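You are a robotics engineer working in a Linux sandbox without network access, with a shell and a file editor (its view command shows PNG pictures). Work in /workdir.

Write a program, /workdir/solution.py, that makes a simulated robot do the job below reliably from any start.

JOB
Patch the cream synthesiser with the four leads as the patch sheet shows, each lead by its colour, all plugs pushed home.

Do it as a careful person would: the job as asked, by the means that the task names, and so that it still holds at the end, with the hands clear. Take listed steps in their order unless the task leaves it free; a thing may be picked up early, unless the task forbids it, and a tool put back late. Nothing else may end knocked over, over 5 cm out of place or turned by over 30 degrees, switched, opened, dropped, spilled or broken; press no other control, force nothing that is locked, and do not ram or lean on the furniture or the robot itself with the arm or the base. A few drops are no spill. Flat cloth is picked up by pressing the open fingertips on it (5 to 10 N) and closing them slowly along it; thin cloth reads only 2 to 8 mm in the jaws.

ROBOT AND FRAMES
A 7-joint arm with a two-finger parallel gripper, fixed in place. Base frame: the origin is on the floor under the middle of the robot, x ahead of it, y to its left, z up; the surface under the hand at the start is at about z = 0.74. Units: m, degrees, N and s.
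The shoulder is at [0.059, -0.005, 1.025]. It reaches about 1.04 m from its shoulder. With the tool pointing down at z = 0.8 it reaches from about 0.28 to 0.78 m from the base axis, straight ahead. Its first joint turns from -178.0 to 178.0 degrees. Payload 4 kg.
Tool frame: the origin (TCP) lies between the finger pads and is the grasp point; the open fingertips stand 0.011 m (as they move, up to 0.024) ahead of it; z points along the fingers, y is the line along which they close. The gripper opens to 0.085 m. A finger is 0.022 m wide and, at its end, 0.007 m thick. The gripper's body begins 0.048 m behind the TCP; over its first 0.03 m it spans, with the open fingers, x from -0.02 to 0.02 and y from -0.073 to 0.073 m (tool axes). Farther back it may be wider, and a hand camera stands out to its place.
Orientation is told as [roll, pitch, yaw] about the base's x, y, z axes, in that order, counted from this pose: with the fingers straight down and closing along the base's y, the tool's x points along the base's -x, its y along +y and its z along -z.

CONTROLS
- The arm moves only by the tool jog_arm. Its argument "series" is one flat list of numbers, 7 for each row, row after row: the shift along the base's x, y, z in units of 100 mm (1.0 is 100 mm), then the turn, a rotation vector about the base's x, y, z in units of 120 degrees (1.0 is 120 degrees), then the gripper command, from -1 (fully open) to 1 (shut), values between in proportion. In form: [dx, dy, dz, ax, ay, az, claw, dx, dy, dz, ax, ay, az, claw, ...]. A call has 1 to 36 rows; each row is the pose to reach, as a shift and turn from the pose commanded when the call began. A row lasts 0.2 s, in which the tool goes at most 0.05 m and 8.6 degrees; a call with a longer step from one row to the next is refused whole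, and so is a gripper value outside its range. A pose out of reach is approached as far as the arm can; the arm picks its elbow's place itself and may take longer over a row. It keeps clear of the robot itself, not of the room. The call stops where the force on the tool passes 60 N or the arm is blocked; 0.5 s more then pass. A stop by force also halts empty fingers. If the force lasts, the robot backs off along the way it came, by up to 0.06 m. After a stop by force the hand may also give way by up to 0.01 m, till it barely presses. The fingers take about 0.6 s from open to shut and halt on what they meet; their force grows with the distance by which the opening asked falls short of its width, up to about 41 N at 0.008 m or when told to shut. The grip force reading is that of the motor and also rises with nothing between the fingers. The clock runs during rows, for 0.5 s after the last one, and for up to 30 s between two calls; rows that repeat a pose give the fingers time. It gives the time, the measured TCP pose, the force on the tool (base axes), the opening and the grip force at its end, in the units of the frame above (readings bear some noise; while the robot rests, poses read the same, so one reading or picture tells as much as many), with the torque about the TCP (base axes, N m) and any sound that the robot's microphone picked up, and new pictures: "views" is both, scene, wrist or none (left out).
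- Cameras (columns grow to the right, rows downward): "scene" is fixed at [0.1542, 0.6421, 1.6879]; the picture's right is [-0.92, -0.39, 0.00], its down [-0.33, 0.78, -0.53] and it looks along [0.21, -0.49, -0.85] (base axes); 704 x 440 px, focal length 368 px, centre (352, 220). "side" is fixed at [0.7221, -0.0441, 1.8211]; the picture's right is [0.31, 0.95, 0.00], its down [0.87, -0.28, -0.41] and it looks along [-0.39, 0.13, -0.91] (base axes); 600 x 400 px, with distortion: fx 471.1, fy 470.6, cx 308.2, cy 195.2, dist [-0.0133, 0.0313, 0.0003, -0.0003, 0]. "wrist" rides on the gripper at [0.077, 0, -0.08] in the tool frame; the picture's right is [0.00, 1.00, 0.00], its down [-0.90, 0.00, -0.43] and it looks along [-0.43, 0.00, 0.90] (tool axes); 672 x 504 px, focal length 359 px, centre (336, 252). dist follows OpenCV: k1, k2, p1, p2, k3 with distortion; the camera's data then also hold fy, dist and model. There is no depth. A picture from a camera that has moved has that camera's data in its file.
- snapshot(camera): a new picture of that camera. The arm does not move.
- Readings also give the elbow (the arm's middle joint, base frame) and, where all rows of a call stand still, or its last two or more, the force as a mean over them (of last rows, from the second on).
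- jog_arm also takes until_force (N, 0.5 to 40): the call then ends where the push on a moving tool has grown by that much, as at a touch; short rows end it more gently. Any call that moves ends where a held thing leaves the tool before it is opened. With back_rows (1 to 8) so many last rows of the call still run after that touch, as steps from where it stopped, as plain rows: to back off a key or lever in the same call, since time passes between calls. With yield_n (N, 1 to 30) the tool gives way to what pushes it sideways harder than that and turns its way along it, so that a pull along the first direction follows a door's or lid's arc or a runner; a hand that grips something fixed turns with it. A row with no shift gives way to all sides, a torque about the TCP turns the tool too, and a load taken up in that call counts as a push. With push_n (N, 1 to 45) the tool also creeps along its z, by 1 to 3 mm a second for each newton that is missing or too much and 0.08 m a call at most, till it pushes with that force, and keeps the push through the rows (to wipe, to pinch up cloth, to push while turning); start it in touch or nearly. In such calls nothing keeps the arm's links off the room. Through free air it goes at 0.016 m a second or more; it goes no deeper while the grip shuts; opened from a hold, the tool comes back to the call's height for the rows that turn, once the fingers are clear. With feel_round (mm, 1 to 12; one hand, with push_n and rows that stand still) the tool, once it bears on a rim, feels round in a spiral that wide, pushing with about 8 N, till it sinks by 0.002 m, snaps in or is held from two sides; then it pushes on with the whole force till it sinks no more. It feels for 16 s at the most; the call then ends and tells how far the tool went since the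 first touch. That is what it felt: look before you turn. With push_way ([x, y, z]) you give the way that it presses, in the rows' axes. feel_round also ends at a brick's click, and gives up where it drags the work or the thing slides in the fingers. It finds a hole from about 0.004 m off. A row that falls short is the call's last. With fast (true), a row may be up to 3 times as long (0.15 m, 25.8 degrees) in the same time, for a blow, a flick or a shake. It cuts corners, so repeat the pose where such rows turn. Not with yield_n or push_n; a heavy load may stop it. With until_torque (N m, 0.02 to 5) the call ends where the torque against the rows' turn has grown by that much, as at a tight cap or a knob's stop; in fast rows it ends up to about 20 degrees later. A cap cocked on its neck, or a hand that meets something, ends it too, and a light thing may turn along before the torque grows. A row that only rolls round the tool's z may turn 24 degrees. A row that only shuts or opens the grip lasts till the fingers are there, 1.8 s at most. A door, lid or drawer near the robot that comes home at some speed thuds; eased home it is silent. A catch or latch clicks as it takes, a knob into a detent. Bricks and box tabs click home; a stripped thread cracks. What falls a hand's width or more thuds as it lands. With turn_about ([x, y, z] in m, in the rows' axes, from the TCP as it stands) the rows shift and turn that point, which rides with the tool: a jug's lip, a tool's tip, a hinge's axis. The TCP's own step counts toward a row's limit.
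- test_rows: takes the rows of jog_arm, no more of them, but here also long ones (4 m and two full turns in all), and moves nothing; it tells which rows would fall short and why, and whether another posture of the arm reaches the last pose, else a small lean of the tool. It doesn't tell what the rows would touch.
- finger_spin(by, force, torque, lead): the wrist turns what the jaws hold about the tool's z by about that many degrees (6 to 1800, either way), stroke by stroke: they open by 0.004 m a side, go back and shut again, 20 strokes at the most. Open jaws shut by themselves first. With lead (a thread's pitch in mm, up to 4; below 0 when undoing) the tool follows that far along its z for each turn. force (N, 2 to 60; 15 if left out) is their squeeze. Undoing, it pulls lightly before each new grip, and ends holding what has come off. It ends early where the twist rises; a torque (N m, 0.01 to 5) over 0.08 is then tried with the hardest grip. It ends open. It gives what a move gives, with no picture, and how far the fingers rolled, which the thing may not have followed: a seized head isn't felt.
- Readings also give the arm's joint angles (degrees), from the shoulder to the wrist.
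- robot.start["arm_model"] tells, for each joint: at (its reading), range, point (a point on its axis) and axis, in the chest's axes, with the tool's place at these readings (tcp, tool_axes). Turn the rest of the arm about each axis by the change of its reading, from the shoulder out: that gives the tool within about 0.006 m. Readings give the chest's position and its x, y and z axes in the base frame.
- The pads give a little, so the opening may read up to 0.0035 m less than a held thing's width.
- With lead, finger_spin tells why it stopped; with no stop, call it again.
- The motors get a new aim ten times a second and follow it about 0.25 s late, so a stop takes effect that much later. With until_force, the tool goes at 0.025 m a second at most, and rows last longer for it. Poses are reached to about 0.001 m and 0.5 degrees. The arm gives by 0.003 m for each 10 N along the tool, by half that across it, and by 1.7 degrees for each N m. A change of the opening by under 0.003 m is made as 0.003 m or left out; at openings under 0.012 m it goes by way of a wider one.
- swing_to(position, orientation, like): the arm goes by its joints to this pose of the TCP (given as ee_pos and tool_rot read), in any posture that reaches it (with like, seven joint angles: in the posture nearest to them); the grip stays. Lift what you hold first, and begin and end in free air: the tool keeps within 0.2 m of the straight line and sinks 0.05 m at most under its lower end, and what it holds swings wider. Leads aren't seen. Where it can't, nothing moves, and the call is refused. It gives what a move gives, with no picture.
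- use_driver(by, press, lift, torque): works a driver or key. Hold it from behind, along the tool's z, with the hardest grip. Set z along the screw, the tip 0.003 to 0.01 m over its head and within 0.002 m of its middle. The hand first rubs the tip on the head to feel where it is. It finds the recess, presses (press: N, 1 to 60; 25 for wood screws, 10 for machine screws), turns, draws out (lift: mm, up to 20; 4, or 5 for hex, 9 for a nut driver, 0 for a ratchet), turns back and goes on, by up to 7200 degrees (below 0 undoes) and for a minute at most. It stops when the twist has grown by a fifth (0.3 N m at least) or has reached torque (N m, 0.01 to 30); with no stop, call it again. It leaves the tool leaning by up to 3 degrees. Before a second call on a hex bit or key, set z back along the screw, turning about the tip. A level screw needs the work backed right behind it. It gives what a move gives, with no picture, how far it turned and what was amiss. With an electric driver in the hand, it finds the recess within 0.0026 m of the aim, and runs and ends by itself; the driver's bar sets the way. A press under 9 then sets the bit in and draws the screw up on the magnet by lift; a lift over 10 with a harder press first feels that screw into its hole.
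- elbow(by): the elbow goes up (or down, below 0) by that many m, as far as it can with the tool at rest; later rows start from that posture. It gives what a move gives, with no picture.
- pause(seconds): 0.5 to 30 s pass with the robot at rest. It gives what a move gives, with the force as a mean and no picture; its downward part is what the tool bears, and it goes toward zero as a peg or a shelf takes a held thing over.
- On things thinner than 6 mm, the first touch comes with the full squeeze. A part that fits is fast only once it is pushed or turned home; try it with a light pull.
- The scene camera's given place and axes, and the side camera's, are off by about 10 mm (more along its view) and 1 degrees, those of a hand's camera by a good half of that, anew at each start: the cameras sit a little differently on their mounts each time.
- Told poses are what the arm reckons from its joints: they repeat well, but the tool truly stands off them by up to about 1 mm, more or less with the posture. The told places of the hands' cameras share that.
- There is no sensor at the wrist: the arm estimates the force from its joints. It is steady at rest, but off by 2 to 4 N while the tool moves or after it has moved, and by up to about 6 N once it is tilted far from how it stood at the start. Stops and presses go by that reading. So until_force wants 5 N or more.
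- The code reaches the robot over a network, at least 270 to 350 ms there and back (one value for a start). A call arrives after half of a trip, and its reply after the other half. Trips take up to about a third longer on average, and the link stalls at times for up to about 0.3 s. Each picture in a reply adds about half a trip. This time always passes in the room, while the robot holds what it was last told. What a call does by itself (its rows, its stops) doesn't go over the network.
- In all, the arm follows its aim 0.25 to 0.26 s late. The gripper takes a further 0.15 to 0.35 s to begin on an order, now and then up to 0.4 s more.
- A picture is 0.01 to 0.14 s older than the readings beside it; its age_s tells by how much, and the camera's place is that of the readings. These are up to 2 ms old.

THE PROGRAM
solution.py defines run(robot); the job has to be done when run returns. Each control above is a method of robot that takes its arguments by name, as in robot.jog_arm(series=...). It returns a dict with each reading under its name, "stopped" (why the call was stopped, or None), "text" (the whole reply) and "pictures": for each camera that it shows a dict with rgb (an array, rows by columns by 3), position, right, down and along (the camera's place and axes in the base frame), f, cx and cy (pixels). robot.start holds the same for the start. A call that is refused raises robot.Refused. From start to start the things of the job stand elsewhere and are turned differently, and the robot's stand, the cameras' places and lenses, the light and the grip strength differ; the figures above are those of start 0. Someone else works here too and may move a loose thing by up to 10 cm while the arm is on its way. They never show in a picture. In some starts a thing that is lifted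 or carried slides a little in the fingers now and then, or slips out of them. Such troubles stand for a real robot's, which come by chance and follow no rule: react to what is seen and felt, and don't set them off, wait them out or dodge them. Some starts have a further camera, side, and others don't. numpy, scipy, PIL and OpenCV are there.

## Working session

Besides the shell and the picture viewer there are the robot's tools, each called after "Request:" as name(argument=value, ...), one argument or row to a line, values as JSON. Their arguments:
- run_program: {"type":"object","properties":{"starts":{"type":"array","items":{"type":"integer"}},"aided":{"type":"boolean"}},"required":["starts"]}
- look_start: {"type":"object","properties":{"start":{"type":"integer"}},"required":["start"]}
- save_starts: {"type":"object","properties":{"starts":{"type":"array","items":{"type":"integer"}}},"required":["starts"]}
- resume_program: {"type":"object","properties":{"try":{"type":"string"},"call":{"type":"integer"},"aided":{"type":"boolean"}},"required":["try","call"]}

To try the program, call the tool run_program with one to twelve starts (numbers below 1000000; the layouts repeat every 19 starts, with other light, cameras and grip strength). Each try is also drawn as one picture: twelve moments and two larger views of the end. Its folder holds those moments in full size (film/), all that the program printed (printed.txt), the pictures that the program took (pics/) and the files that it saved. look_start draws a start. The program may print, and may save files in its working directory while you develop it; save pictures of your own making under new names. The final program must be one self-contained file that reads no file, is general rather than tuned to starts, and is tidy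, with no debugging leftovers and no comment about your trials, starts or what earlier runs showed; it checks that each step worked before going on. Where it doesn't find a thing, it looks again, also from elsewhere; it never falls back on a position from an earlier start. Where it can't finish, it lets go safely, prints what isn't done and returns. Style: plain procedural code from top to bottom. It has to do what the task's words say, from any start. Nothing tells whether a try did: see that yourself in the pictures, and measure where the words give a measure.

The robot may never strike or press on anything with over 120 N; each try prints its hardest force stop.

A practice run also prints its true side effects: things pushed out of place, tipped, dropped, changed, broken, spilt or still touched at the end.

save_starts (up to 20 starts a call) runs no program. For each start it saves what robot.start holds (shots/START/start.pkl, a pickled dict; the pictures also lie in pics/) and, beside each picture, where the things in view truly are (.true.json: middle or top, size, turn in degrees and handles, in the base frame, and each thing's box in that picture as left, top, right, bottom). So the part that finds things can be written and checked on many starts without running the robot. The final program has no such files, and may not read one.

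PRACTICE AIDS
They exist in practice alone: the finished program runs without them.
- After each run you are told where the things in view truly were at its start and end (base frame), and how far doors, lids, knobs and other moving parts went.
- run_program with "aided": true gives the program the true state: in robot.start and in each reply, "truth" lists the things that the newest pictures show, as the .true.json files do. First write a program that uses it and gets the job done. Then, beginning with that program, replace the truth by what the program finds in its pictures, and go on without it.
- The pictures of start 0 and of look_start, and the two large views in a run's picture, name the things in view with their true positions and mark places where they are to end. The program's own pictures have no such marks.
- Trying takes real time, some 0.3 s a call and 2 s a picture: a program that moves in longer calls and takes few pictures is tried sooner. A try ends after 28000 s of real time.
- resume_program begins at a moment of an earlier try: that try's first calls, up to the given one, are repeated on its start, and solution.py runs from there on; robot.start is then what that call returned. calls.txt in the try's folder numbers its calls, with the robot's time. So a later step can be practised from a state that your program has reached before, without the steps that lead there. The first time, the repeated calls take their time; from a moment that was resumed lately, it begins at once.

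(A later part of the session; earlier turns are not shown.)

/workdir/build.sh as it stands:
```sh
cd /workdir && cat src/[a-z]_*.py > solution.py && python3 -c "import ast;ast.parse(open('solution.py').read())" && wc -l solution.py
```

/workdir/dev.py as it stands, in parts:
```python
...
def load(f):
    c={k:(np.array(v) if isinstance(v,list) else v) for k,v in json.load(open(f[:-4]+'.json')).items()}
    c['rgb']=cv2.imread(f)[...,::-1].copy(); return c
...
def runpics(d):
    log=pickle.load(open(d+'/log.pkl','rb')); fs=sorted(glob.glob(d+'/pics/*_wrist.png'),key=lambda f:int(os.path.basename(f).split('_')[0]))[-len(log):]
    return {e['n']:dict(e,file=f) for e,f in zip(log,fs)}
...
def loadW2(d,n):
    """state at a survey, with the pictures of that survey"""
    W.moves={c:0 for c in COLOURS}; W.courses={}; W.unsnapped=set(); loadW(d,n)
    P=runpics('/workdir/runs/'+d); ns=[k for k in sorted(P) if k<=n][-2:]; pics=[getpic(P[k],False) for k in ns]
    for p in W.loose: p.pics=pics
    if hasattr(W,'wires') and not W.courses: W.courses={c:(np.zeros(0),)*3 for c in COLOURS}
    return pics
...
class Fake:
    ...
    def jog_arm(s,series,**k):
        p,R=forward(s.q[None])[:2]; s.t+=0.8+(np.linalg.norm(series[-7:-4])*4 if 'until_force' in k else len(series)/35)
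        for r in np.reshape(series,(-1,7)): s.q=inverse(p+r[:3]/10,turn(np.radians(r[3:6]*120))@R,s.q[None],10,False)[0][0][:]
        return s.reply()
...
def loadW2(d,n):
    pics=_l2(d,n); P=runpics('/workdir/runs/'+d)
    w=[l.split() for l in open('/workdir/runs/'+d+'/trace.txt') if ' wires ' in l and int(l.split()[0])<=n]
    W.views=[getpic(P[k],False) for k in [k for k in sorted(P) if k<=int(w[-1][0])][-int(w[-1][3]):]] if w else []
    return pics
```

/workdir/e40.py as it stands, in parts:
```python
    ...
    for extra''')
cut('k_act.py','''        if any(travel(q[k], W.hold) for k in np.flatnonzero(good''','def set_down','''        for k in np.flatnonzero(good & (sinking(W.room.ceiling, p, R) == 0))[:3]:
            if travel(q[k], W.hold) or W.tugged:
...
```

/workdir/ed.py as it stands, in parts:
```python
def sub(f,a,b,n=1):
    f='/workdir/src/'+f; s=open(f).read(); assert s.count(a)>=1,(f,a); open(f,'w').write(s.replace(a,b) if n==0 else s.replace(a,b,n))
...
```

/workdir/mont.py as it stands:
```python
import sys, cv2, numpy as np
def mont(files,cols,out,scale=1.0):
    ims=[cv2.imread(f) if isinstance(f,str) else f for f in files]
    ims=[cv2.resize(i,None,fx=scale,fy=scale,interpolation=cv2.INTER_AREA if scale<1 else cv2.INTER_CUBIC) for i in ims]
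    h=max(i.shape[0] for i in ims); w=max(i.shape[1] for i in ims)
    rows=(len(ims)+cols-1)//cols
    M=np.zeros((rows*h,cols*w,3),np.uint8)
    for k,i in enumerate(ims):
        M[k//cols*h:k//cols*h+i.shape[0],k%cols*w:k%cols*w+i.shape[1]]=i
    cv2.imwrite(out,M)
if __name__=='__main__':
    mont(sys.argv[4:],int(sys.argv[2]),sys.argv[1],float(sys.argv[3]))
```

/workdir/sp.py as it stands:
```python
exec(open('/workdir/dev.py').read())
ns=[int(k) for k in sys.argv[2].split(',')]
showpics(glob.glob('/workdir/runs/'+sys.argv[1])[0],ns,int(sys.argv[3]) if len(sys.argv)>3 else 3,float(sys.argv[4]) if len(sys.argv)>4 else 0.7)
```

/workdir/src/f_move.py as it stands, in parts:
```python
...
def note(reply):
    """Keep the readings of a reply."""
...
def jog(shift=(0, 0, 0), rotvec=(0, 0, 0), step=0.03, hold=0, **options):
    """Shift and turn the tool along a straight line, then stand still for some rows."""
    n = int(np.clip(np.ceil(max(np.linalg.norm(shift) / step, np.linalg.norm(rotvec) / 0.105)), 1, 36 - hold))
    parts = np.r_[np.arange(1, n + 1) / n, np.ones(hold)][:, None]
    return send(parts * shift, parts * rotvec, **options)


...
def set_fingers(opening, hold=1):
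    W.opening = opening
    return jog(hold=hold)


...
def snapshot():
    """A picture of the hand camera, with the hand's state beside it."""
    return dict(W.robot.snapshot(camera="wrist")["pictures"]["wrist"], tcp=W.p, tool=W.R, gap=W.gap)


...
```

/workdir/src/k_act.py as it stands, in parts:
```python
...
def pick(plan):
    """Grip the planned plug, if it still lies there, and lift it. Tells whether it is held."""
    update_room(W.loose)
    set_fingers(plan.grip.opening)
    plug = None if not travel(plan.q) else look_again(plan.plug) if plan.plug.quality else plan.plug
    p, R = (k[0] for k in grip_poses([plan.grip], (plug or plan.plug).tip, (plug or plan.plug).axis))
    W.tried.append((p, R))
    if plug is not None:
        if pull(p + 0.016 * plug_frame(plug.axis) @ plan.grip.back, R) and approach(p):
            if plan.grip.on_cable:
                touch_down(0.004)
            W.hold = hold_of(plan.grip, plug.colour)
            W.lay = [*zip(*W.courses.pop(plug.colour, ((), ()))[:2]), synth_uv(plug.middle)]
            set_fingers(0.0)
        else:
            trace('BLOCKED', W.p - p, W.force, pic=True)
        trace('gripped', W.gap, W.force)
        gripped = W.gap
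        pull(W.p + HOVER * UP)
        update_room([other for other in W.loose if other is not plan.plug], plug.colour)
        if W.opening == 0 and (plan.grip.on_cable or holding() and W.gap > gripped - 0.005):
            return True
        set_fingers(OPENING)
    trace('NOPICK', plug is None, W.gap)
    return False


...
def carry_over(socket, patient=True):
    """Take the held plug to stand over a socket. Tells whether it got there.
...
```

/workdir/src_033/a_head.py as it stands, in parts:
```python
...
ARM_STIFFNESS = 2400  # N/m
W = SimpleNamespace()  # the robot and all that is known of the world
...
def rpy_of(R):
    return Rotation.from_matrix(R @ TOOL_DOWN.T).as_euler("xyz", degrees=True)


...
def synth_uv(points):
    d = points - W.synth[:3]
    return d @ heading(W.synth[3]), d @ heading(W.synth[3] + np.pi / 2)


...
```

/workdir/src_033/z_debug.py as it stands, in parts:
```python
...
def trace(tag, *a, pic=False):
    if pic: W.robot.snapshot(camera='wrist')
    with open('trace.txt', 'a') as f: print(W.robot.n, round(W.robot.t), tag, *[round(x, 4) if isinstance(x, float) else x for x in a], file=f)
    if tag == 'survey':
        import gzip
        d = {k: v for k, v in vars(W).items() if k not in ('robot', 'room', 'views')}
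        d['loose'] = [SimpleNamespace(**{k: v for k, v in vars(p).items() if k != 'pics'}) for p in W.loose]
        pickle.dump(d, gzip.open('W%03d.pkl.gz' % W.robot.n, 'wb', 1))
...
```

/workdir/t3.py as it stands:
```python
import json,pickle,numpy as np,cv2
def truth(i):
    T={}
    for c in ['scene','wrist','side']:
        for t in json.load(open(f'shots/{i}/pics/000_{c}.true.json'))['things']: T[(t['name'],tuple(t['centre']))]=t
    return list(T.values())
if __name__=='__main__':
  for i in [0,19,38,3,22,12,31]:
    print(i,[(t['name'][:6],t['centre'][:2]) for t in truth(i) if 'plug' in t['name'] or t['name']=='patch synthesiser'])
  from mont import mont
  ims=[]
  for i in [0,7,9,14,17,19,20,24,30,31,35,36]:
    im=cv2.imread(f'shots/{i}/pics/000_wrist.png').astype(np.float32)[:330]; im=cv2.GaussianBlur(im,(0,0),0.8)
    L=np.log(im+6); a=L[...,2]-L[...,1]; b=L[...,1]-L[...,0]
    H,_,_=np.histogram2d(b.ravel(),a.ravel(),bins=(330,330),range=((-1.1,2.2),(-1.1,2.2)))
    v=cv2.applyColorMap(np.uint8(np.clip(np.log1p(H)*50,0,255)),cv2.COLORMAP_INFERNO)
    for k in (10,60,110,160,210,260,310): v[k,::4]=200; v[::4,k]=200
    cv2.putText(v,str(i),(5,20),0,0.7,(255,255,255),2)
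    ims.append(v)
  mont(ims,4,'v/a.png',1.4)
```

```bash
cd /workdir; cat > t49.py <<'E'
import pickle,sys,glob,numpy as np
from types import SimpleNamespace
L=pickle.load(open('runs/'+sys.argv[1]+'/log.pkl','rb'))
for e in L:
    if int(sys.argv[2])<=e['n']<=int(sys.argv[3]):
        print(e['n'],np.round(e['tcp'],3),round(e['gap'],4),[(t['name'][0],*t['centre'],t.get('tilt')) for t in e['truth'] or [] if ('plug' in t['name'] and t['name'].split()[0] in sys.argv[4].split(',')) or t['name']=='patch synthesiser'])
E
python3 t49.py 034_start67 48 94 green,blue; python3 sp.py 034_start67 52,67,76,80,82,92 3 0.7; sed -n '54,84p' runs/034_start67/calls.txt | tr '\n' ';' | cut -c1-900
```

```text
48 [0.358 0.28  0.928] 0.0144 [('b', 0.446, 0.097, 0.805, 0), ('b', 0.393, 0.265, 0.808, 0), ('g', 0.397, 0.18, 0.805, 0), ('g', 0.353, 0.266, 0.891, 5), ('p', 0.421, 0.224, 0.77, 0)]
50 [0.351 0.284 0.926] 0.0141 [('b', 0.446, 0.097, 0.805, 0), ('b', 0.393, 0.265, 0.808, 0), ('g', 0.397, 0.18, 0.805, 0), ('g', 0.35, 0.265, 0.892, 1), ('p', 0.421, 0.224, 0.77, 0)]
52 [0.351 0.284 0.887] 0.0141 [('b', 0.446, 0.097, 0.805, 0), ('b', 0.393, 0.265, 0.808, 0), ('g', 0.397, 0.18, 0.805, 0), ('g', 0.349, 0.265, 0.853, 1), ('p', 0.421, 0.224, 0.77, 0)]
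67 [0.349 0.28  0.857] 0.0072 [('b', 0.446, 0.097, 0.805, 0), ('b', 0.393, 0.265, 0.808, 0), ('g', 0.397, 0.18, 0.805, 0), ('g', 0.349, 0.263, 0.809, 1), ('p', 0.421, 0.224, 0.77, 0)]
76 [0.349 0.281 0.854] 0.0076 [('b', 0.446, 0.098, 0.805, 0), ('b', 0.393, 0.265, 0.808, 0), ('g', 0.397, 0.18, 0.805, 0), ('g', 0.349, 0.263, 0.809, 1), ('p', 0.421, 0.224, 0.77, 0)]
80 [0.349 0.279 0.838] 0.0148 [('b', 0.446, 0.098, 0.805, 0), ('b', 0.393, 0.265, 0.808, 0), ('g', 0.397, 0.18, 0.805, 0), ('g', 0.349, 0.263, 0.809, 1), ('p', 0.421, 0.224, 0.77, 0)]
82 [0.333 0.282 0.877] 0.0032 [('b', 0.433, 0.101, 0.805, 0), ('b', 0.372, 0.266, 0.808, 1), ('g', 0.381, 0.181, 0.805, 0), ('g', 0.331, 0.262, 0.829, 6), ('p', 0.402, 0.226, 0.77, 0)]
87 [0.305 0.323 1.19 ] 0.026 [('b', 0.433, 0.101, 0.805, 0), ('b', 0.372, 0.266, 0.808, 0), ('g', 0.381, 0.181, 0.805, 0), ('g', 0.323, 0.248, 0.806, 82), ('p', 0.402, 0.226, 0.77, 0)]
89 [0.227 0.154 1.158] 0.026 [('b', 0.433, 0.101, 0.805, 0), ('b', 0.372, 0.266, 0.808, 0), ('g', 0.381, 0.181, 0.805, 0), ('g', 0.323, 0.248, 0.806, 82), ('p', 0.402, 0.226, 0.77, 0)]
92 [0.436 0.103 1.205] 0.026 [('b', 0.433, 0.101, 0.805, 0), ('b', 0.372, 0.266, 0.808, 0), ('g', 0.381, 0.181, 0.805, 0), ('g', 0.323, 0.248, 0.806, 82)]
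94 [0.434 0.112 1.265] 0.026 [('b', 0.433, 0.101, 0.805, 0), ('b', 0.372, 0.266, 0.808, 0), ('g', 0.381, 0.181, 0.805, 0), ('g', 0.323, 0.248, 0.806, 82)]
54 139.8 s jog_arm;55 141.8 s jog_arm;56 143.3 s jog_arm;57 144.7 s jog_arm;58 146.2 s jog_arm;59 147.7 s jog_arm;60 148.9 s jog_arm;61 151.0 s jog_arm;62 152.7 s jog_arm;63 160.4 s jog_arm;64 163.0 s swing_to;65 163.4 s snapshot;66 167.2 s swing_to;67 167.6 s snapshot;68 171.3 s swing_to;69 171.6 s snapshot;70 175.1 s swing_to;71 177.5 s swing_to;72 177.8 s snapshot;73 180.9 s swing_to;74 182.2 s jog_arm;75 182.5 s snapshot;76 190.7 s jog_arm;77 192.1 s jog_arm;78 194.7 s swing_to;79 198.7 s jog_arm;80 199.1 s snapshot;81 202.9 s jog_arm;82 205.6 s jog_arm;83 206.8 s jog_arm;84 208.5 s jog_arm;
```

View /workdir/v/a.png

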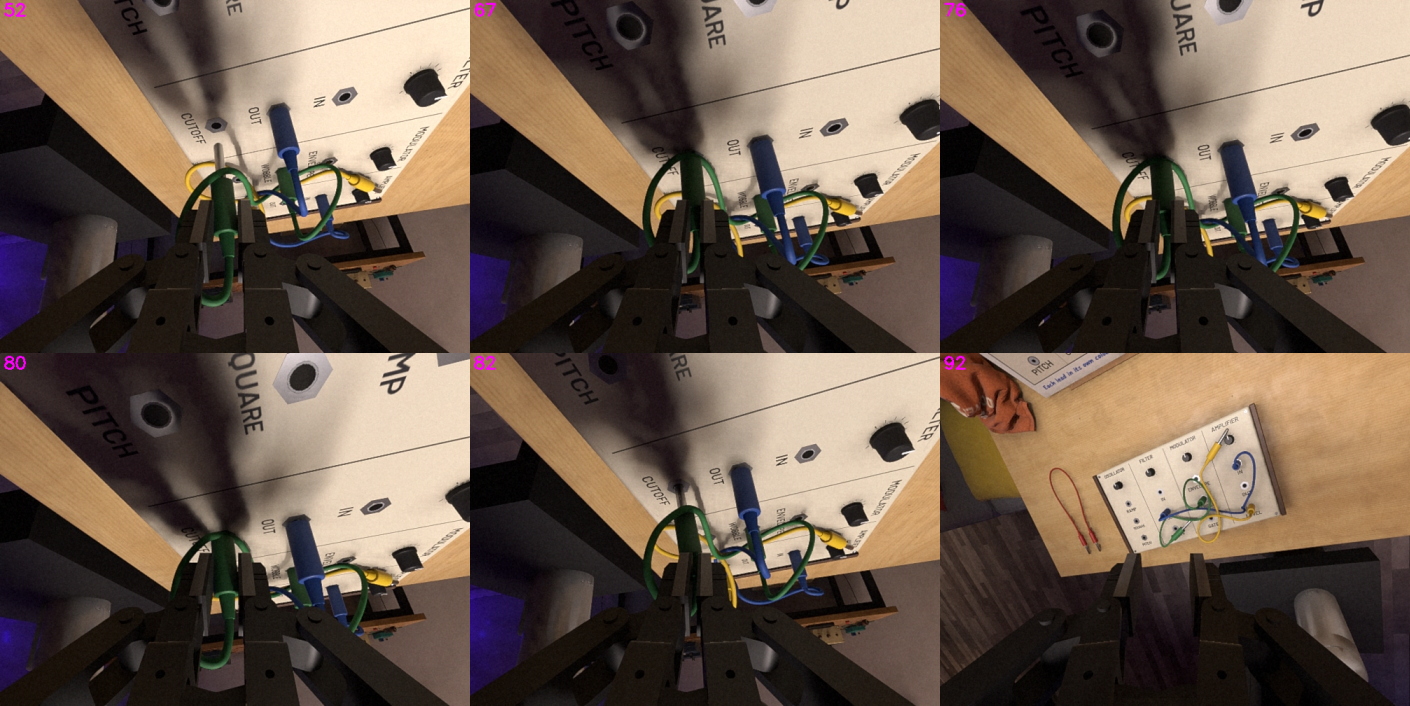

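```bash
cd /workdir; cat fin.py; python3 t49.py 034_start67 0 48 yellow,blue | cut -c1-250; python3 t49.py 033_start67 392 406 yellow,blue | cut -c1-250; python3 - <<'E'
exec(open('dev.py').read())
L=pickle.load(open('runs/034_start67/log.pkl','rb'))
for e in L:
    if 48<=e['n']<=82: print(e['n'],e['tcp'],rpy_of(e['tool']).round(1),np.degrees(e['q']).round(1))
E
sed -n '478,486p' runs/034_start67/calls.txt
```

```text
exec(open('/workdir/dev.py').read())
ims=[]
for d in sorted(glob.glob('runs/'+sys.argv[1])):
    fs=sorted(glob.glob(d+'/pics/*_wrist.png'))
    for f in fs[-4:-1]:
        im=cv2.imread(f); cv2.putText(im,d.split('start')[1],(5,22),0,0.8,(255,0,255),2); ims.append(im)
mont(ims,3,'v/a.png',0.7)
9 [ 0.377 -0.023  0.905] 0.0264 [('b', 0.446, 0.097, 0.805, 0), ('b', 0.393, 0.265, 0.808, 0), ('y', 0.358, 0.093, 0.805, 0), ('y', 0.502, 0.111, 0.805, 90), ('p', 0.421, 0.224, 0.77, 0)]
12 [0.348 0.01  0.9  ] 0.0236 [('b', 0.446, 0.097, 0.805, 0), ('b', 0.393, 0.265, 0.808, 0), ('y', 0.358, 0.093, 0.805, 0), ('y', 0.502, 0.111, 0.805, 90), ('p', 0.421, 0.224, 0.77, 0)]
17 [ 0.352 -0.042  0.828] 0.0236 [('b', 0.446, 0.097, 0.805, 0), ('b', 0.393, 0.265, 0.808, 0), ('y', 0.358, 0.093, 0.805, 0), ('y', 0.502, 0.111, 0.805, 90), ('p', 0.421, 0.224, 0.77, 0)]
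32 [ 0.379 -0.075  0.766] 0.0181 [('b', 0.446, 0.097, 0.805, 0), ('b', 0.393, 0.265, 0.808, 0), ('y', 0.358, 0.093, 0.805, 0), ('y', 0.502, 0.111, 0.805, 90), ('p', 0.421, 0.224, 0.77, 0)]
36 [ 0.377 -0.081  0.824] 0.0144 [('b', 0.446, 0.097, 0.805, 0), ('b', 0.393, 0.265, 0.808, 0), ('y', 0.358, 0.093, 0.805, 0), ('y', 0.502, 0.111, 0.805, 90), ('p', 0.421, 0.224, 0.77, 0)]
48 [0.358 0.28  0.928] 0.0144 [('b', 0.446, 0.097, 0.805, 0), ('b', 0.393, 0.265, 0.808, 0), ('y', 0.358, 0.093, 0.805, 0), ('y', 0.489, 0.128, 0.805, 90), ('p', 0.421, 0.224, 0.77, 0)]
392 [0.305 0.324 1.19 ] 0.0264 [('b', 0.446, 0.097, 0.805, 0), ('b', 0.393, 0.265, 0.805, 0), ('y', 0.358, 0.093, 0.805, 0), ('y', 0.441, 0.182, 0.805, 0), ('p', 0.421, 0.224, 0.77, 0)]
396 [ 0.374 -0.003  0.904] 0.0264 [('b', 0.446, 0.097, 0.805, 0), ('b', 0.393, 0.265, 0.805, 0), ('y', 0.358, 0.093, 0.805, 0), ('y', 0.441, 0.182, 0.805, 0), ('p', 0.421, 0.224, 0.77, 0)]
400 [ 0.364 -0.075  0.899] 0.0264 [('b', 0.446, 0.097, 0.805, 0), ('b', 0.393, 0.265, 0.805, 0), ('y', 0.358, 0.093, 0.805, 0), ('y', 0.441, 0.182, 0.805, 0), ('p', 0.421, 0.224, 0.77, 0)]
406 [ 0.354 -0.042  0.828] 0.0236 [('b', 0.446, 0.097, 0.805, 0), ('b', 0.393, 0.265, 0.805, 0), ('y', 0.358, 0.093, 0.805, 0), ('y', 0.441, 0.182, 0.805, 0), ('p', 0.421, 0.224, 0.77, 0)]
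48 [0.3576 0.2805 0.9275] [  10.1  -29.7 -124.9] [49.2 41.2 -4.8 77.4 13.9 91.1  0.7]
50 [0.3511 0.2835 0.9264] [   7.9  -35.4 -103.2] [54.9 42.  -5.5 79.2 21.  91.5 13.7]
52 [0.3507 0.2835 0.8867] [   7.4  -35.8 -103.1] [54.8 45.4 -5.5 81.  21.1 87.1 12.2]
67 [0.3488 0.2797 0.8568] [   8.   -35.6 -103. ] [55.  47.2 -5.5 83.9 21.9 82.4 10.3]
76 [0.3486 0.2807 0.8536] [   8.2  -35.6 -103. ] [55.1 47.5 -5.5 83.9 22.  82.1 10. ]
80 [0.3489 0.2793 0.8382] [   8.   -35.7 -102.8] [55.  48.9 -5.4 84.4 22.2 80.4  9.6]
82 [0.3327 0.2822 0.8773] [   6.9  -35.6 -102.5] [55.5 44.9 -6.5 84.1 20.6 84.9 10.2]
478 1146.5 s jog_arm
479 1148.2 s jog_arm
480 1148.5 s snapshot
481 1151.4 s jog_arm
482 1151.7 s snapshot
483 1154.4 s jog_arm
484 1156.1 s jog_arm
485 1162.2 s jog_arm
486 1166.3 s swing_to
```

```bash
cd /workdir; cat > solution.py <<'E'
import numpy as np
def run(robot):
    r=robot.start
    print(r['ee_pos'],r['tool_rot'],r['force'],r['finger_gap'])
    rows=[[0,0,0.047*k,0,0,0,1] for k in range(1,10)]
    r=robot.jog_arm(series=np.ravel(rows).tolist())
    print(r['text'])
    robot.snapshot(camera='wrist')
    r=robot.jog_arm(series=[0,0,0,0,0,0,0.4]*2)
    print(r['ee_pos'],r['tool_rot'],r['force'],r['finger_gap'])
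E
```

```text
(no output)
```

Request:
resume_program(
  try="034_start67",
  call=480,
)

```text
start 67: the program ran to its end; ended at 1154 s after 3 calls; force stops 0; side effects: ps green b is still touched; ps green is still touched; picture: runs/035_start67/film.png
truly, at the start (base frame, m): red patch lead middle [0.448, 0.562, 0.744]; red patch plug middle [0.318, 0.532, 0.747], turned 100.0 degrees; red patch plug middle [0.315, 0.572, 0.747], turned -91.0 degrees; blue patch lead middle [0.49, -0.004, 0.744]; blue patch plug middle [0.361, -0.036, 0.747], turned 102.0 degrees; blue patch plug middle [0.357, 0.004, 0.747], turned -90.0 degrees; yellow patch lead middle [0.439, -0.088, 0.744]; yellow patch plug middle [0.307, -0.109, 0.747], turned 97.0 degrees; yellow patch plug middle [0.307, -0.069, 0.747], turned -96.0 degrees; green patch lead middle [0.448, -0.203, 0.744]; green patch plug middle [0.314, -0.206, 0.747], turned 90.0 degrees; green patch plug middle [0.32, -0.166, 0.747], turned -104.0 degrees; patch synthesiser modulator knob middle [0.487, 0.185, 0.807], turned to 135.0 degrees (shut 0.0, open 270.0); patch synthesiser amplifier knob middle [0.492, 0.1, 0.807], turned to 135.0 degrees (shut 0.0, open 270.0); patch synthesiser filter knob middle [0.483, 0.27, 0.807], turned to 135.0 degrees (shut 0.0, open 270.0); patch synthesiser middle [0.421, 0.224, 0.77], turned -87.0 degrees
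truly, at the end (base frame, m): red patch lead middle [0.448, 0.562, 0.744]; red patch plug middle [0.318, 0.532, 0.747], turned 100.0 degrees; red patch plug middle [0.315, 0.572, 0.747], turned -91.0 degrees; blue patch lead middle [0.39, 0.142, 0.835]; blue patch plug middle [0.44, 0.099, 0.805], turned 110.0 degrees; blue patch plug middle [0.38, 0.264, 0.808], turned -177.0 degrees; yellow patch lead middle [0.357, 0.161, 0.821]; yellow patch plug middle [0.352, 0.091, 0.805], turned 124.0 degrees; yellow patch plug middle [0.481, 0.131, 0.805], turned 45.0 degrees; green patch lead middle [0.368, 0.218, 0.839]; green patch plug middle [0.388, 0.18, 0.805], turned 107.0 degrees; green patch plug middle [0.333, 0.26, 0.834], turned 67.0 degrees; patch synthesiser middle [0.41, 0.225, 0.77], turned -85.0 degrees; patch synthesiser filter knob middle [0.469, 0.273, 0.807], turned to 135.0 degrees (shut 0.0, open 270.0); patch synthesiser oscillator knob middle [0.461, 0.357, 0.807], turned to 135.0 degrees (shut 0.0, open 270.0); patch synthesiser modulator knob middle [0.477, 0.188, 0.807], turned to 135.0 degrees (shut 0.0, open 270.0)
truly, parts that move: patch synthesiser modulator knob turns from 0 (shut) to 270 (open) degrees: 135 at the start, 135 to 135 on the way, 135 at the end; patch synthesiser amplifier knob turns from 0 (shut) to 270 (open) degrees: 135 at the start, 135 to 135 on the way, 135 at the end; patch synthesiser filter knob turns from 0 (shut) to 270 (open) degrees: 135 at the start, 135 to 135 on the way, 135 at the end; patch synthesiser oscillator knob turns from 0 (shut) to 270 (open) degrees: 135 at the start, 135 to 135 on the way, 135 at the end
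[0.3491, 0.2794, 0.8381] [8.0, -35.7, -102.8] [18.9, -1.9, 8.5] 0.0148
time_s: 1151.4
ee_pos: [0.3397, 0.2825, 0.8827]
tool_rot: [7.2, -35.8, -102.6]
force: [2.0, -1.1, 0.2]
ft_torque: [0.01, 0.38, -0.29]
finger_gap: 0.0068
grasp_force: 30.3
joint angles: [55.2, 45.0, -6.2, 82.9, 20.9, 86.0, 11.0]
elbow: [0.234, 0.2411, 1.3232]
joints allow a turn about the tool's z of: [260.0, -200.0]
chest position: [0.0, 0.0, 1.025]
chest axes: [[1.0, 0.0, 0.0], [0.0, 1.0, 0.0], [0.0, 0.0, 1.0]]
[0.3395, 0.2821, 0.8822] [7.1, -35.8, -102.6] [2.5, -0.8, -0.8] 0.026
```

```bash
cd /workdir; cat > e41.py <<'E'
from ed import *
sub('k_act.py','''    set_fingers(0.0)
    trace('shifted', way, W.gap, pic=True)
''','''    set_fingers(0.0)
    if np.hypot(*W.force[:2]) > 8:  # a plug that is pressed sideways jams in its socket
        jog(W.force * [1, 1, 0] / ARM_STIFFNESS)
    trace('shifted', way, W.gap, W.force, pic=True)
''')
E
python3 e41.py; cat > solution.py <<'E'
import numpy as np
def run(robot):
    r=robot.start
    f=np.array(r['force'])/2400*10
    r=robot.jog_arm(series=[f[0],f[1],0,0,0,0,1])
    print(r['ee_pos'],r['tool_rot'],r['force'],r['finger_gap'])
    rows=[[0,0,0.047*k,0,0,0,1] for k in range(1,10)]
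    r=robot.jog_arm(series=np.ravel(rows).tolist())
    print(r['ee_pos'],r['tool_rot'],r['force'],r['finger_gap'])
    robot.snapshot(camera='wrist')
E
```

```text
(no output)
```

Request:
resume_program(
  try="034_start67",
  call=480,
)

```text
start 67: the program ran to its end; ended at 1153 s after 3 calls; force stops 0; side effects: ps green b is still touched; ps green is still touched; picture: runs/036_start67/film.png
truly, at the start (base frame, m): red patch lead middle [0.448, 0.562, 0.744]; red patch plug middle [0.318, 0.532, 0.747], turned 100.0 degrees; red patch plug middle [0.315, 0.572, 0.747], turned -91.0 degrees; blue patch lead middle [0.49, -0.004, 0.744]; blue patch plug middle [0.361, -0.036, 0.747], turned 102.0 degrees; blue patch plug middle [0.357, 0.004, 0.747], turned -90.0 degrees; yellow patch lead middle [0.439, -0.088, 0.744]; yellow patch plug middle [0.307, -0.109, 0.747], turned 97.0 degrees; yellow patch plug middle [0.307, -0.069, 0.747], turned -96.0 degrees; green patch lead middle [0.448, -0.203, 0.744]; green patch plug middle [0.314, -0.206, 0.747], turned 90.0 degrees; green patch plug middle [0.32, -0.166, 0.747], turned -104.0 degrees; patch synthesiser modulator knob middle [0.487, 0.185, 0.807], turned to 135.0 degrees (shut 0.0, open 270.0); patch synthesiser amplifier knob middle [0.492, 0.1, 0.807], turned to 135.0 degrees (shut 0.0, open 270.0); patch synthesiser filter knob middle [0.483, 0.27, 0.807], turned to 135.0 degrees (shut 0.0, open 270.0); patch synthesiser middle [0.421, 0.224, 0.77], turned -87.0 degrees
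truly, at the end (base frame, m): red patch lead middle [0.448, 0.562, 0.744]; red patch plug middle [0.318, 0.532, 0.747], turned 100.0 degrees; red patch plug middle [0.315, 0.572, 0.747], turned -91.0 degrees; blue patch lead middle [0.391, 0.141, 0.835]; blue patch plug middle [0.441, 0.098, 0.805], turned 110.0 degrees; blue patch plug middle [0.383, 0.263, 0.808], turned -178.0 degrees; yellow patch lead middle [0.36, 0.16, 0.821]; yellow patch plug middle [0.353, 0.09, 0.805], turned 123.0 degrees; yellow patch plug middle [0.483, 0.127, 0.805], turned 42.0 degrees; green patch lead middle [0.375, 0.217, 0.838]; green patch plug middle [0.39, 0.179, 0.805], turned 107.0 degrees; green patch plug middle [0.342, 0.26, 0.83], turned 77.0 degrees; patch synthesiser middle [0.412, 0.223, 0.77], turned -85.0 degrees; patch synthesiser filter knob middle [0.472, 0.271, 0.807], turned to 135.0 degrees (shut 0.0, open 270.0); patch synthesiser oscillator knob middle [0.465, 0.356, 0.807], turned to 135.0 degrees (shut 0.0, open 270.0); patch synthesiser modulator knob middle [0.479, 0.186, 0.807], turned to 135.0 degrees (shut 0.0, open 270.0)
truly, parts that move: patch synthesiser modulator knob turns from 0 (shut) to 270 (open) degrees: 135 at the start, 135 to 135 on the way, 135 at the end; patch synthesiser amplifier knob turns from 0 (shut) to 270 (open) degrees: 135 at the start, 135 to 135 on the way, 135 at the end; patch synthesiser filter knob turns from 0 (shut) to 270 (open) degrees: 135 at the start, 135 to 135 on the way, 135 at the end; patch synthesiser oscillator knob turns from 0 (shut) to 270 (open) degrees: 135 at the start, 135 to 135 on the way, 135 at the end
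[0.3494, 0.2795, 0.8379] [7.2, -36.0, -102.5] [7.1, -1.5, 10.7] 0.0144
[0.347, 0.2816, 0.8832] [7.0, -35.6, -102.6] [0.9, -0.3, -0.4] 0.0029
```

```bash
cd /workdir; cat > t50.py <<'E'
exec(open('dev.py').read())
VERB=True
loadW2('033_start67',400); P=runpics('runs/033_start67'); e=P[424]; vars(W).update(e['W']); W.q=e['q']; W.hold=P[431]['W']['hold']; W.tugged=False
W.lay=[synth_uv(W.loose[0].middle)]
class F(Fake):
    def reply(s):
        r=Fake.reply(s); r['finger_gap']=0.014
        if s.n in s.bad: r['force']=[9,5,0]
        return r
for bad in ([],[6],[6,9],[6,14],range(6,100)):
    W.q=e['q']; W.trapped=[]; W.opening=0; W.robot=F(); W.robot.bad=bad; note(W.robot.reply())
    t=time.time(); print(list(bad)[:3],carry_over((1,2)),W.robot.n,round(time.time()-t,1),len(W.trapped))
E
python3 t50.py; grep -n -B1 -A1 'trace(' src/[b-i]_*.py | grep -v '^--' | cut -c1-150 | head -90
```

```text
[] True 12 0.2 0
TAUT [9 5 0]
corner -0.021811430287506973 [ 0.185 -0.105] 16 0.0 False [0 0 0]
[6] True 20 0.4 1
TAUT [9 5 0]
TAUT [9 5 0]
corner -0.021811430287506973 [ 0.185 -0.105] 16 0.0 True [0 0 0]
[6, 9] True 16 0.4 1
TAUT [9 5 0]
corner -0.021811430287506973 [ 0.185 -0.105] 16 0.0 False [0 0 0]
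TAUT [9 5 0]
[6, 14] False 15 0.4 2
TAUT [9 5 0]
TAUT [9 5 0]
corner -0.021811430287506973 [ 0.185 -0.105] 16 0.0 True [9 5 0]
TAUT [9 5 0]
[6, 7, 8] False 11 0.4 2
src/c_synth.py-157-        return False
src/c_synth.py:158:    trace('MOVED', fit, measured, W.synth - before)
src/c_synth.py-159-    return True
src/f_move.py-104-        if dodge.any():
src/f_move.py:105:            trace('SNAG', W.p - start, pic=True)
src/f_move.py-106-            level = np.r_[start[:2], max(start[2], W.p[2] - 0.06)]
src/f_move.py-129-            if tied and np.linalg.norm(W.force) > 8.5:
src/f_move.py:130:                trace('TAUT', W.force, pic=True)
src/f_move.py-131-                W.tugged = True
src/f_move.py-147-    else:
src/f_move.py:148:        trace('NOPATH', load is not None)
src/f_move.py-149-        return False
src/f_move.py-155-    if way is None:
src/f_move.py:156:        trace('NOPATH2', load is not None)
src/f_move.py-157-        return False
src/h_plug.py-239-               key=lambda plug: plug.quality)
src/h_plug.py:240:    trace('hold', plug.quality, R.T @ (plug.tip - pic["tcp"]), np.degrees(np.arcsin(plug.axis @ R[:, 2])))
src/h_plug.py-241-    hold = plug_at(hold.colour, R.T @ (plug.middle - pic["tcp"]), R.T @ plug.axis, plug.quality)
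src/i_survey.py-73-    update_room()
src/i_survey.py:74:    trace('wires', len(pics), {c: round(float(v[2].max(initial=0)), 3) for c, v in W.courses.items()})
src/i_survey.py-75-
src/i_survey.py-168-    follow_synth(pics)
src/i_survey.py:169:    trace('inspect', len(pics), [(s, *np.round(standing_height(pics, s), 4)) for s in W.seated])
src/i_survey.py-170-    proud = []
```

```bash
cd /workdir; sh build.sh; python3 - <<'E'
import ast,re,glob
src=''.join(open(f).read() for f in sorted(glob.glob('src/[a-y]_*.py')))
t=ast.parse(src)
names=[n.id for n in ast.walk(t) if isinstance(n,ast.Name) and isinstance(n.ctx,ast.Load)]
defs=[n.name for n in t.body if isinstance(n,ast.FunctionDef)]+[x.id for n in t.body if isinstance(n,ast.Assign) for x in ast.walk(n) if isinstance(x,ast.Name) and isinstance(x.ctx,ast.Store)]+[a.asname or a.name for n in t.body if isinstance(n,(ast.Import,ast.ImportFrom)) for a in n.names]
print('unused',[d for d in defs if d not in names])
print('long',[(i+1,len(l)) for i,l in enumerate(src.split('\n')) if len(l)>125 and 'trace(' not in l])
attrs=set(re.findall(r'W\.(\w+)',src)); print({a:len(re.findall(r'W\.'+a+r'\b',src)) for a in attrs if len(re.findall(r'W\.'+a+r'\b',src))<4})
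E
```

```text
2083 solution.py
unused ['run', '_', '_']
long [(917, 127)]
{'clutter': 3, 'moves': 3, 'wood': 3, 'lay': 3}
```

```bash
cd /workdir; cat src/b_cam.py; sed -n '1,/^def match_print/p' src/c_synth.py; cat src/g_sheet.py
```

```text
# ---------------------------------------------------------------- the hand camera

def camera_pose(pic, mount=None):
    """Place and axes of the camera, corrected by the measured error of its mount."""
    mount = W.mount if mount is None else mount
    R = Rotation.from_matrix(np.c_[pic["right"], pic["down"], pic["along"]]).as_matrix()
    return np.array(pic["position"]) + R @ mount[:3], R @ turn(mount[3:])


def project(pic, points, mount=None):
    origin, R = camera_pose(pic, mount)
    local = (points - origin) @ R
    return local[..., :2] / np.maximum(local[..., 2:], 1e-3) * pic["f"] + [pic["cx"] - 0.5, pic["cy"] - 0.5]


def rays(pic, pixels, mount=None):
    origin, R = camera_pose(pic, mount)
    flat = (np.asarray(pixels, float) - [pic["cx"] - 0.5, pic["cy"] - 0.5]) / pic["f"]
    return origin, flat @ R[:, :2].T + R[:, 2]


def on_level(pic, pixels, z, mount=None):
    origin, ray = rays(pic, pixels, mount)
    return origin + ray * ((z - origin[2]) / ray[..., 2:])


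def in_picture(pic, pixels, margin=0):
    rows, columns = pic["rgb"].shape[:2]
    return ((pixels >= margin) & (pixels < [columns - margin, rows - margin])).all(-1)


def sample(image, pixels, outside=0.0):
    pixels = np.clip(pixels, -1e4, 1e4).astype(np.float32)
    return cv2.remap(image, pixels[..., 0], pixels[..., 1], cv2.INTER_LINEAR, borderValue=(outside,) * 4)


def blur(image, sigma):
    return cv2.GaussianBlur(image, (0, 0), sigma)


def log_grey(pic):
    return np.log(pic["rgb"].astype(np.float32).mean(2) + 15)


def level_grid(centre, half_x, half_y, step):
    """Points of a level grid; the first index runs along x, the second along y."""
    x, y = np.meshgrid(np.arange(-half_x, half_x + step / 2, step), np.arange(-half_y, half_y + step / 2, step),
                       indexing="ij")
    return np.stack([x, y, 0 * x], -1) + centre


# ---------------------------------------------------------------- finding the synthesiser

def search_synth(pic):
    """Match a drawing of the panel, its dark cheeks and its knobs. Gives the score and the pose."""
    step, z = 0.003, W.table + SYNTH_HEIGHT
    grid = level_grid(np.array([0.5, 0.1, z]), 0.55, 0.75, step)
    grey = log_grey(pic)
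    image = sample(grey, project(pic, grid), float(np.median(grey)))
    image = blur(image, 0.8) - blur(image, 6)
    local = level_grid(np.zeros(3), 0.219, 0.219, step)
    best = (0.0, None)
    for yaw in np.radians(np.arange(-180, 180, 2.5)):
        u, v = local @ heading(yaw), local @ heading(yaw + np.pi / 2)
        drawing = np.zeros(u.shape, np.float32)
        body = (abs(u) < SYNTH_HALF[0] + 0.002) & (abs(v) < SYNTH_HALF[1])
        drawing[body] = 0.25
        drawing[body & (abs(u) > 0.174)] = -1.0
        for ku, kv in KNOBS:
            drawing[np.hypot(u - ku, v - kv) < 0.011] = -1.5
        score = cv2.matchTemplate(image, blur(drawing, 1.2) - blur(drawing, 6), cv2.TM_CCORR)
        _, top, _, (j, i) = cv2.minMaxLoc(score)
        if top > best[0]:
            n = len(local)
            near = (abs(u) < SYNTH_HALF[0] + 0.01) & (abs(v) < SYNTH_HALF[1])
            fit = np.corrcoef(image[i:i + n, j:j + n][near], (blur(drawing, 1.2) - blur(drawing, 6))[near])[0, 1]
            best = (top, fit, np.r_[grid[i + n // 2, j + n // 2], yaw])
    return best[1:]


HOLE_STEP = 0.0004


def hole_response(image):
    """How much each place of a flattened picture looks like a dark hole in a lighter nut."""
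    grid = level_grid(np.zeros(3), 0.0064, 0.0064, HOLE_STEP)
    r, angle = np.hypot(grid[..., 0], grid[..., 1]), np.arctan2(grid[..., 1], grid[..., 0])
    disc, ring = np.clip((0.0037 - r) / 0.0006, 0, 1), np.clip((0.001 - abs(r - 0.0048)) / 0.0004, 0, 1)
    sides = []
    for side in np.arange(6) * np.pi / 3:
        part = np.maximum(0, np.cos(angle - side)) ** 2
        kernel = ring * part / (ring * part).sum() - disc * part / (disc * part).sum()
        sides.append(cv2.filter2D(image, -1, kernel.astype(np.float32)))
    return np.min(sides, 0), np.mean(sides, 0)


def peak(response):
    """The place of the highest value, finer than the grid, or None where it lies on the border."""
    i, j = np.unravel_index(response.argmax(), response.shape)
    if not (0 < i < response.shape[0] - 1 and 0 < j < response.shape[1] - 1):
        return None
    lines = (response[i - 1:i + 2, j], response[i, j - 1:j + 2])
    return np.array([i, j]) + [(c - a) / (2 * (2 * b - a - c) + 1e-9) for a, b, c in lines]


def find_holes(pic, shift, slack):
    """Pixels of the free sockets, if all lie within shift of their places and each within slack more."""
    grey, half, n = log_grey(pic), shift + slack + 0.0064, int(round(slack / HOLE_STEP))
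    local = level_grid(np.zeros(3), half, half, HOLE_STEP)
    found = {}
    for socket in SOCKETS:
        pixels = project(pic, local + socket_point(socket) + NUT * UP)
        if socket not in W.seated and in_picture(pic, pixels[len(local) // 2, len(local) // 2], 4):
            found[socket] = hole_response(sample(grey, pixels, float(grey.max())))
    if not found:
        return {}
    total = sum(np.clip(cv2.dilate(least, np.ones((n, n))), 0, 0.4) for least, _ in found.values())
    total = blur(total, 2)[16 + n:-16 - n, 16 + n:-16 - n]
    i, j = np.array(np.unravel_index(total.argmax(), total.shape)) + 16
    holes = {}
    for socket, (least, mean) in found.items():
        window = np.s_[i:i + 2 * n + 1, j:j + 2 * n + 1]
        at = peak((mean + np.minimum(0, least - 0.5 * mean))[window])
        if at is not None and least[window][tuple(np.rint(at).astype(int))] > 0.12:
            holes[socket] = project(pic, socket_point(socket) + local[i, j] + np.r_[at * HOLE_STEP, NUT])
    return holes


def fit_synth(pics, holes, with_mount):
    """Fit the synthesiser's place on the table, and if asked the camera's mount, to the holes. Gives their misses."""
    def misses(x):
        return np.concatenate([
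            (on_level(pic, np.array(list(seen.values())), x[2] + NUT, x[4:])
             - synth_point(*np.array([SOCKETS[s] for s in seen]).T, synth=x[:4]))[:, :2]
            for pic, seen in zip(pics, holes) if seen])

    start = np.r_[W.synth, W.mount]
    free = [0, 1, 3] + [4, 5, 6, 7, 8, 9] * with_mount
    spread = np.array([0.1, 0.1, 0.0, 0.2, 0.01, 0.01, 0.015, 0.015, 0.015, 0.015])[free]

    def filled(y):
        x = start.copy()
        x[free] += y * spread
        return x

    fit = least_squares(lambda y: np.r_[misses(filled(y)).ravel() / 0.0003, y], np.zeros(len(free)), loss="soft_l1")
    x = filled(fit.x)
    W.synth, W.mount = x[:4], x[4:]
    return np.linalg.norm(misses(x), axis=1)


def calibrate(pics):
    """Measure the camera's mount and the synthesiser's pose from pictures of its holes."""
    for count, shift, slack in ((1, 0.024, 0.006), (len(pics), 0.02, 0.005), (len(pics), 0.002, 0.003)):
        holes = [find_holes(pic, shift, slack) for pic in pics[:count]]
        if not any(holes):
            return False
        misses = fit_synth(pics, holes, True)
    return sum(len(seen) >= 4 for seen in holes) >= 3 and np.median(misses) < 0.0006


PRINT_STEP, PRINT_RANGE = 0.0015, 0.126


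def panel_print(pics, border):
    """The dark marks that the pictures show at the panel's level, on a grid in the synthesiser's frame."""
    grid = level_grid(np.zeros(3), SYNTH_HALF[0] + border, SYNTH_HALF[1] + border, PRINT_STEP)
    points, total, count = synth_point(grid[..., 0], grid[..., 1]), 0.0, 0.0
    for pic in pics:
        pixels, sight = project(pic, points), points - camera_pose(pic)[0]
        seen = sample(unhidden(pic), pixels) * (-sight[..., 2] / (sight**2).sum(-1) > 1.1).astype(np.float32)
        grey = sample(blur(log_grey(pic), 0.6), pixels)
        total += np.clip(blur(grey * seen, 3) / (blur(seen, 3) + 1e-3) - blur(grey, 0.5), -0.15, 0.15) * (seen > 0.99)
        count += seen
    return (total / np.maximum(count, 1)).astype(np.float32)


def match_print(pics):


# ---------------------------------------------------------------- reading the sheet

def chroma(rgb):
    """Two logarithmic colour ratios, which shade leaves nearly unchanged."""
    level = np.log(np.asarray(rgb, np.float32) + 6)
    return level[..., :2] - level[..., 1:]


def sheet_point(pose, right, up):
    """The place of a point on the leaning sheet; its pose is (x, y, z of its middle, yaw, lean)."""
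    rise = np.sin(pose[4]) * heading(pose[3] + np.pi / 2) + np.cos(pose[4]) * UP
    return pose[:3] + np.asarray(right)[..., None] * heading(pose[3]) + np.asarray(up)[..., None] * rise


def search_sheet(pic):
    """The pose at which the sheet's grid of socket symbols best covers dark dots of the picture."""
    darkest = np.log(pic["rgb"].min(2).astype(np.float32) + 15)
    paper = blur(cv2.dilate(blur(darkest, 1), np.ones((15, 15))), 4) > np.percentile(darkest, 60)
    dots = np.clip(blur(darkest, 7) - blur(darkest, 2.5), -0.1, 0.3) * paper
    step, z, lean = 0.003, W.table + SHEET_MIDDLE, SHEET_LEAN
    grid = level_grid(np.array([0.7, 0.1, z]), 0.5, 0.7, step)
    rows = [sample(dots, project(pic, grid + up * np.cos(lean) * UP)) for up in SYMBOL_UP[:3]]
    best = (-np.inf, None)
    for yaw in np.radians(np.arange(-150, -30, 1.5)):
        offsets = sheet_point(np.array([0, 0, 0, yaw, lean]), SYMBOL_RIGHT, SYMBOL_UP)[:, :2] / step
        total = sum(np.roll(rows[k % 3], -np.rint(offset).astype(int), (0, 1)) for k, offset in enumerate(offsets))
        if total.max() > best[0]:
            best = (total.max(), np.r_[grid[np.unravel_index(total.argmax(), total.shape)], yaw, lean])

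    def misfit(x):
        pixels = project(pic, sheet_point(best[1] + x * [0.05, 0.05, 0.05, 0.3, 0.3], SYMBOL_RIGHT, SYMBOL_UP))
        return x @ x - sample(dots, pixels[None]).sum()

    x = minimize(misfit, np.zeros(5), method="Nelder-Mead", options={"initial_simplex": np.eye(6, 5) * 0.05}).x
    return best[1] + x * [0.05, 0.05, 0.05, 0.3, 0.3]


def read_sheet(pic, pose):
    """The two sockets of each colour, or None unless the picture shows just such a patch."""
    around = np.arange(16) * np.pi / 8
    patch = {colour: [] for colour in COLOURS}
    for socket, right, up in zip(SOCKETS, SYMBOL_RIGHT, SYMBOL_UP):
        rings = [project(pic, sheet_point(pose, right + r * np.cos(around), up + r * np.sin(around)))
                 for r in (0.0068, 0.016)]
        if not in_picture(pic, rings[1]).all():
            return None
        ink, paper = (np.median(chroma(sample(pic["rgb"], ring[None])[0]), 0) for ring in rings)
        if np.linalg.norm(ink - paper) > 0.3:
            patch[max(COLOURS, key=lambda colour: (ink - paper) @ INKS[colour])].append(socket)
    return patch if all(len(ends) == 2 for ends in patch.values()) else None
```

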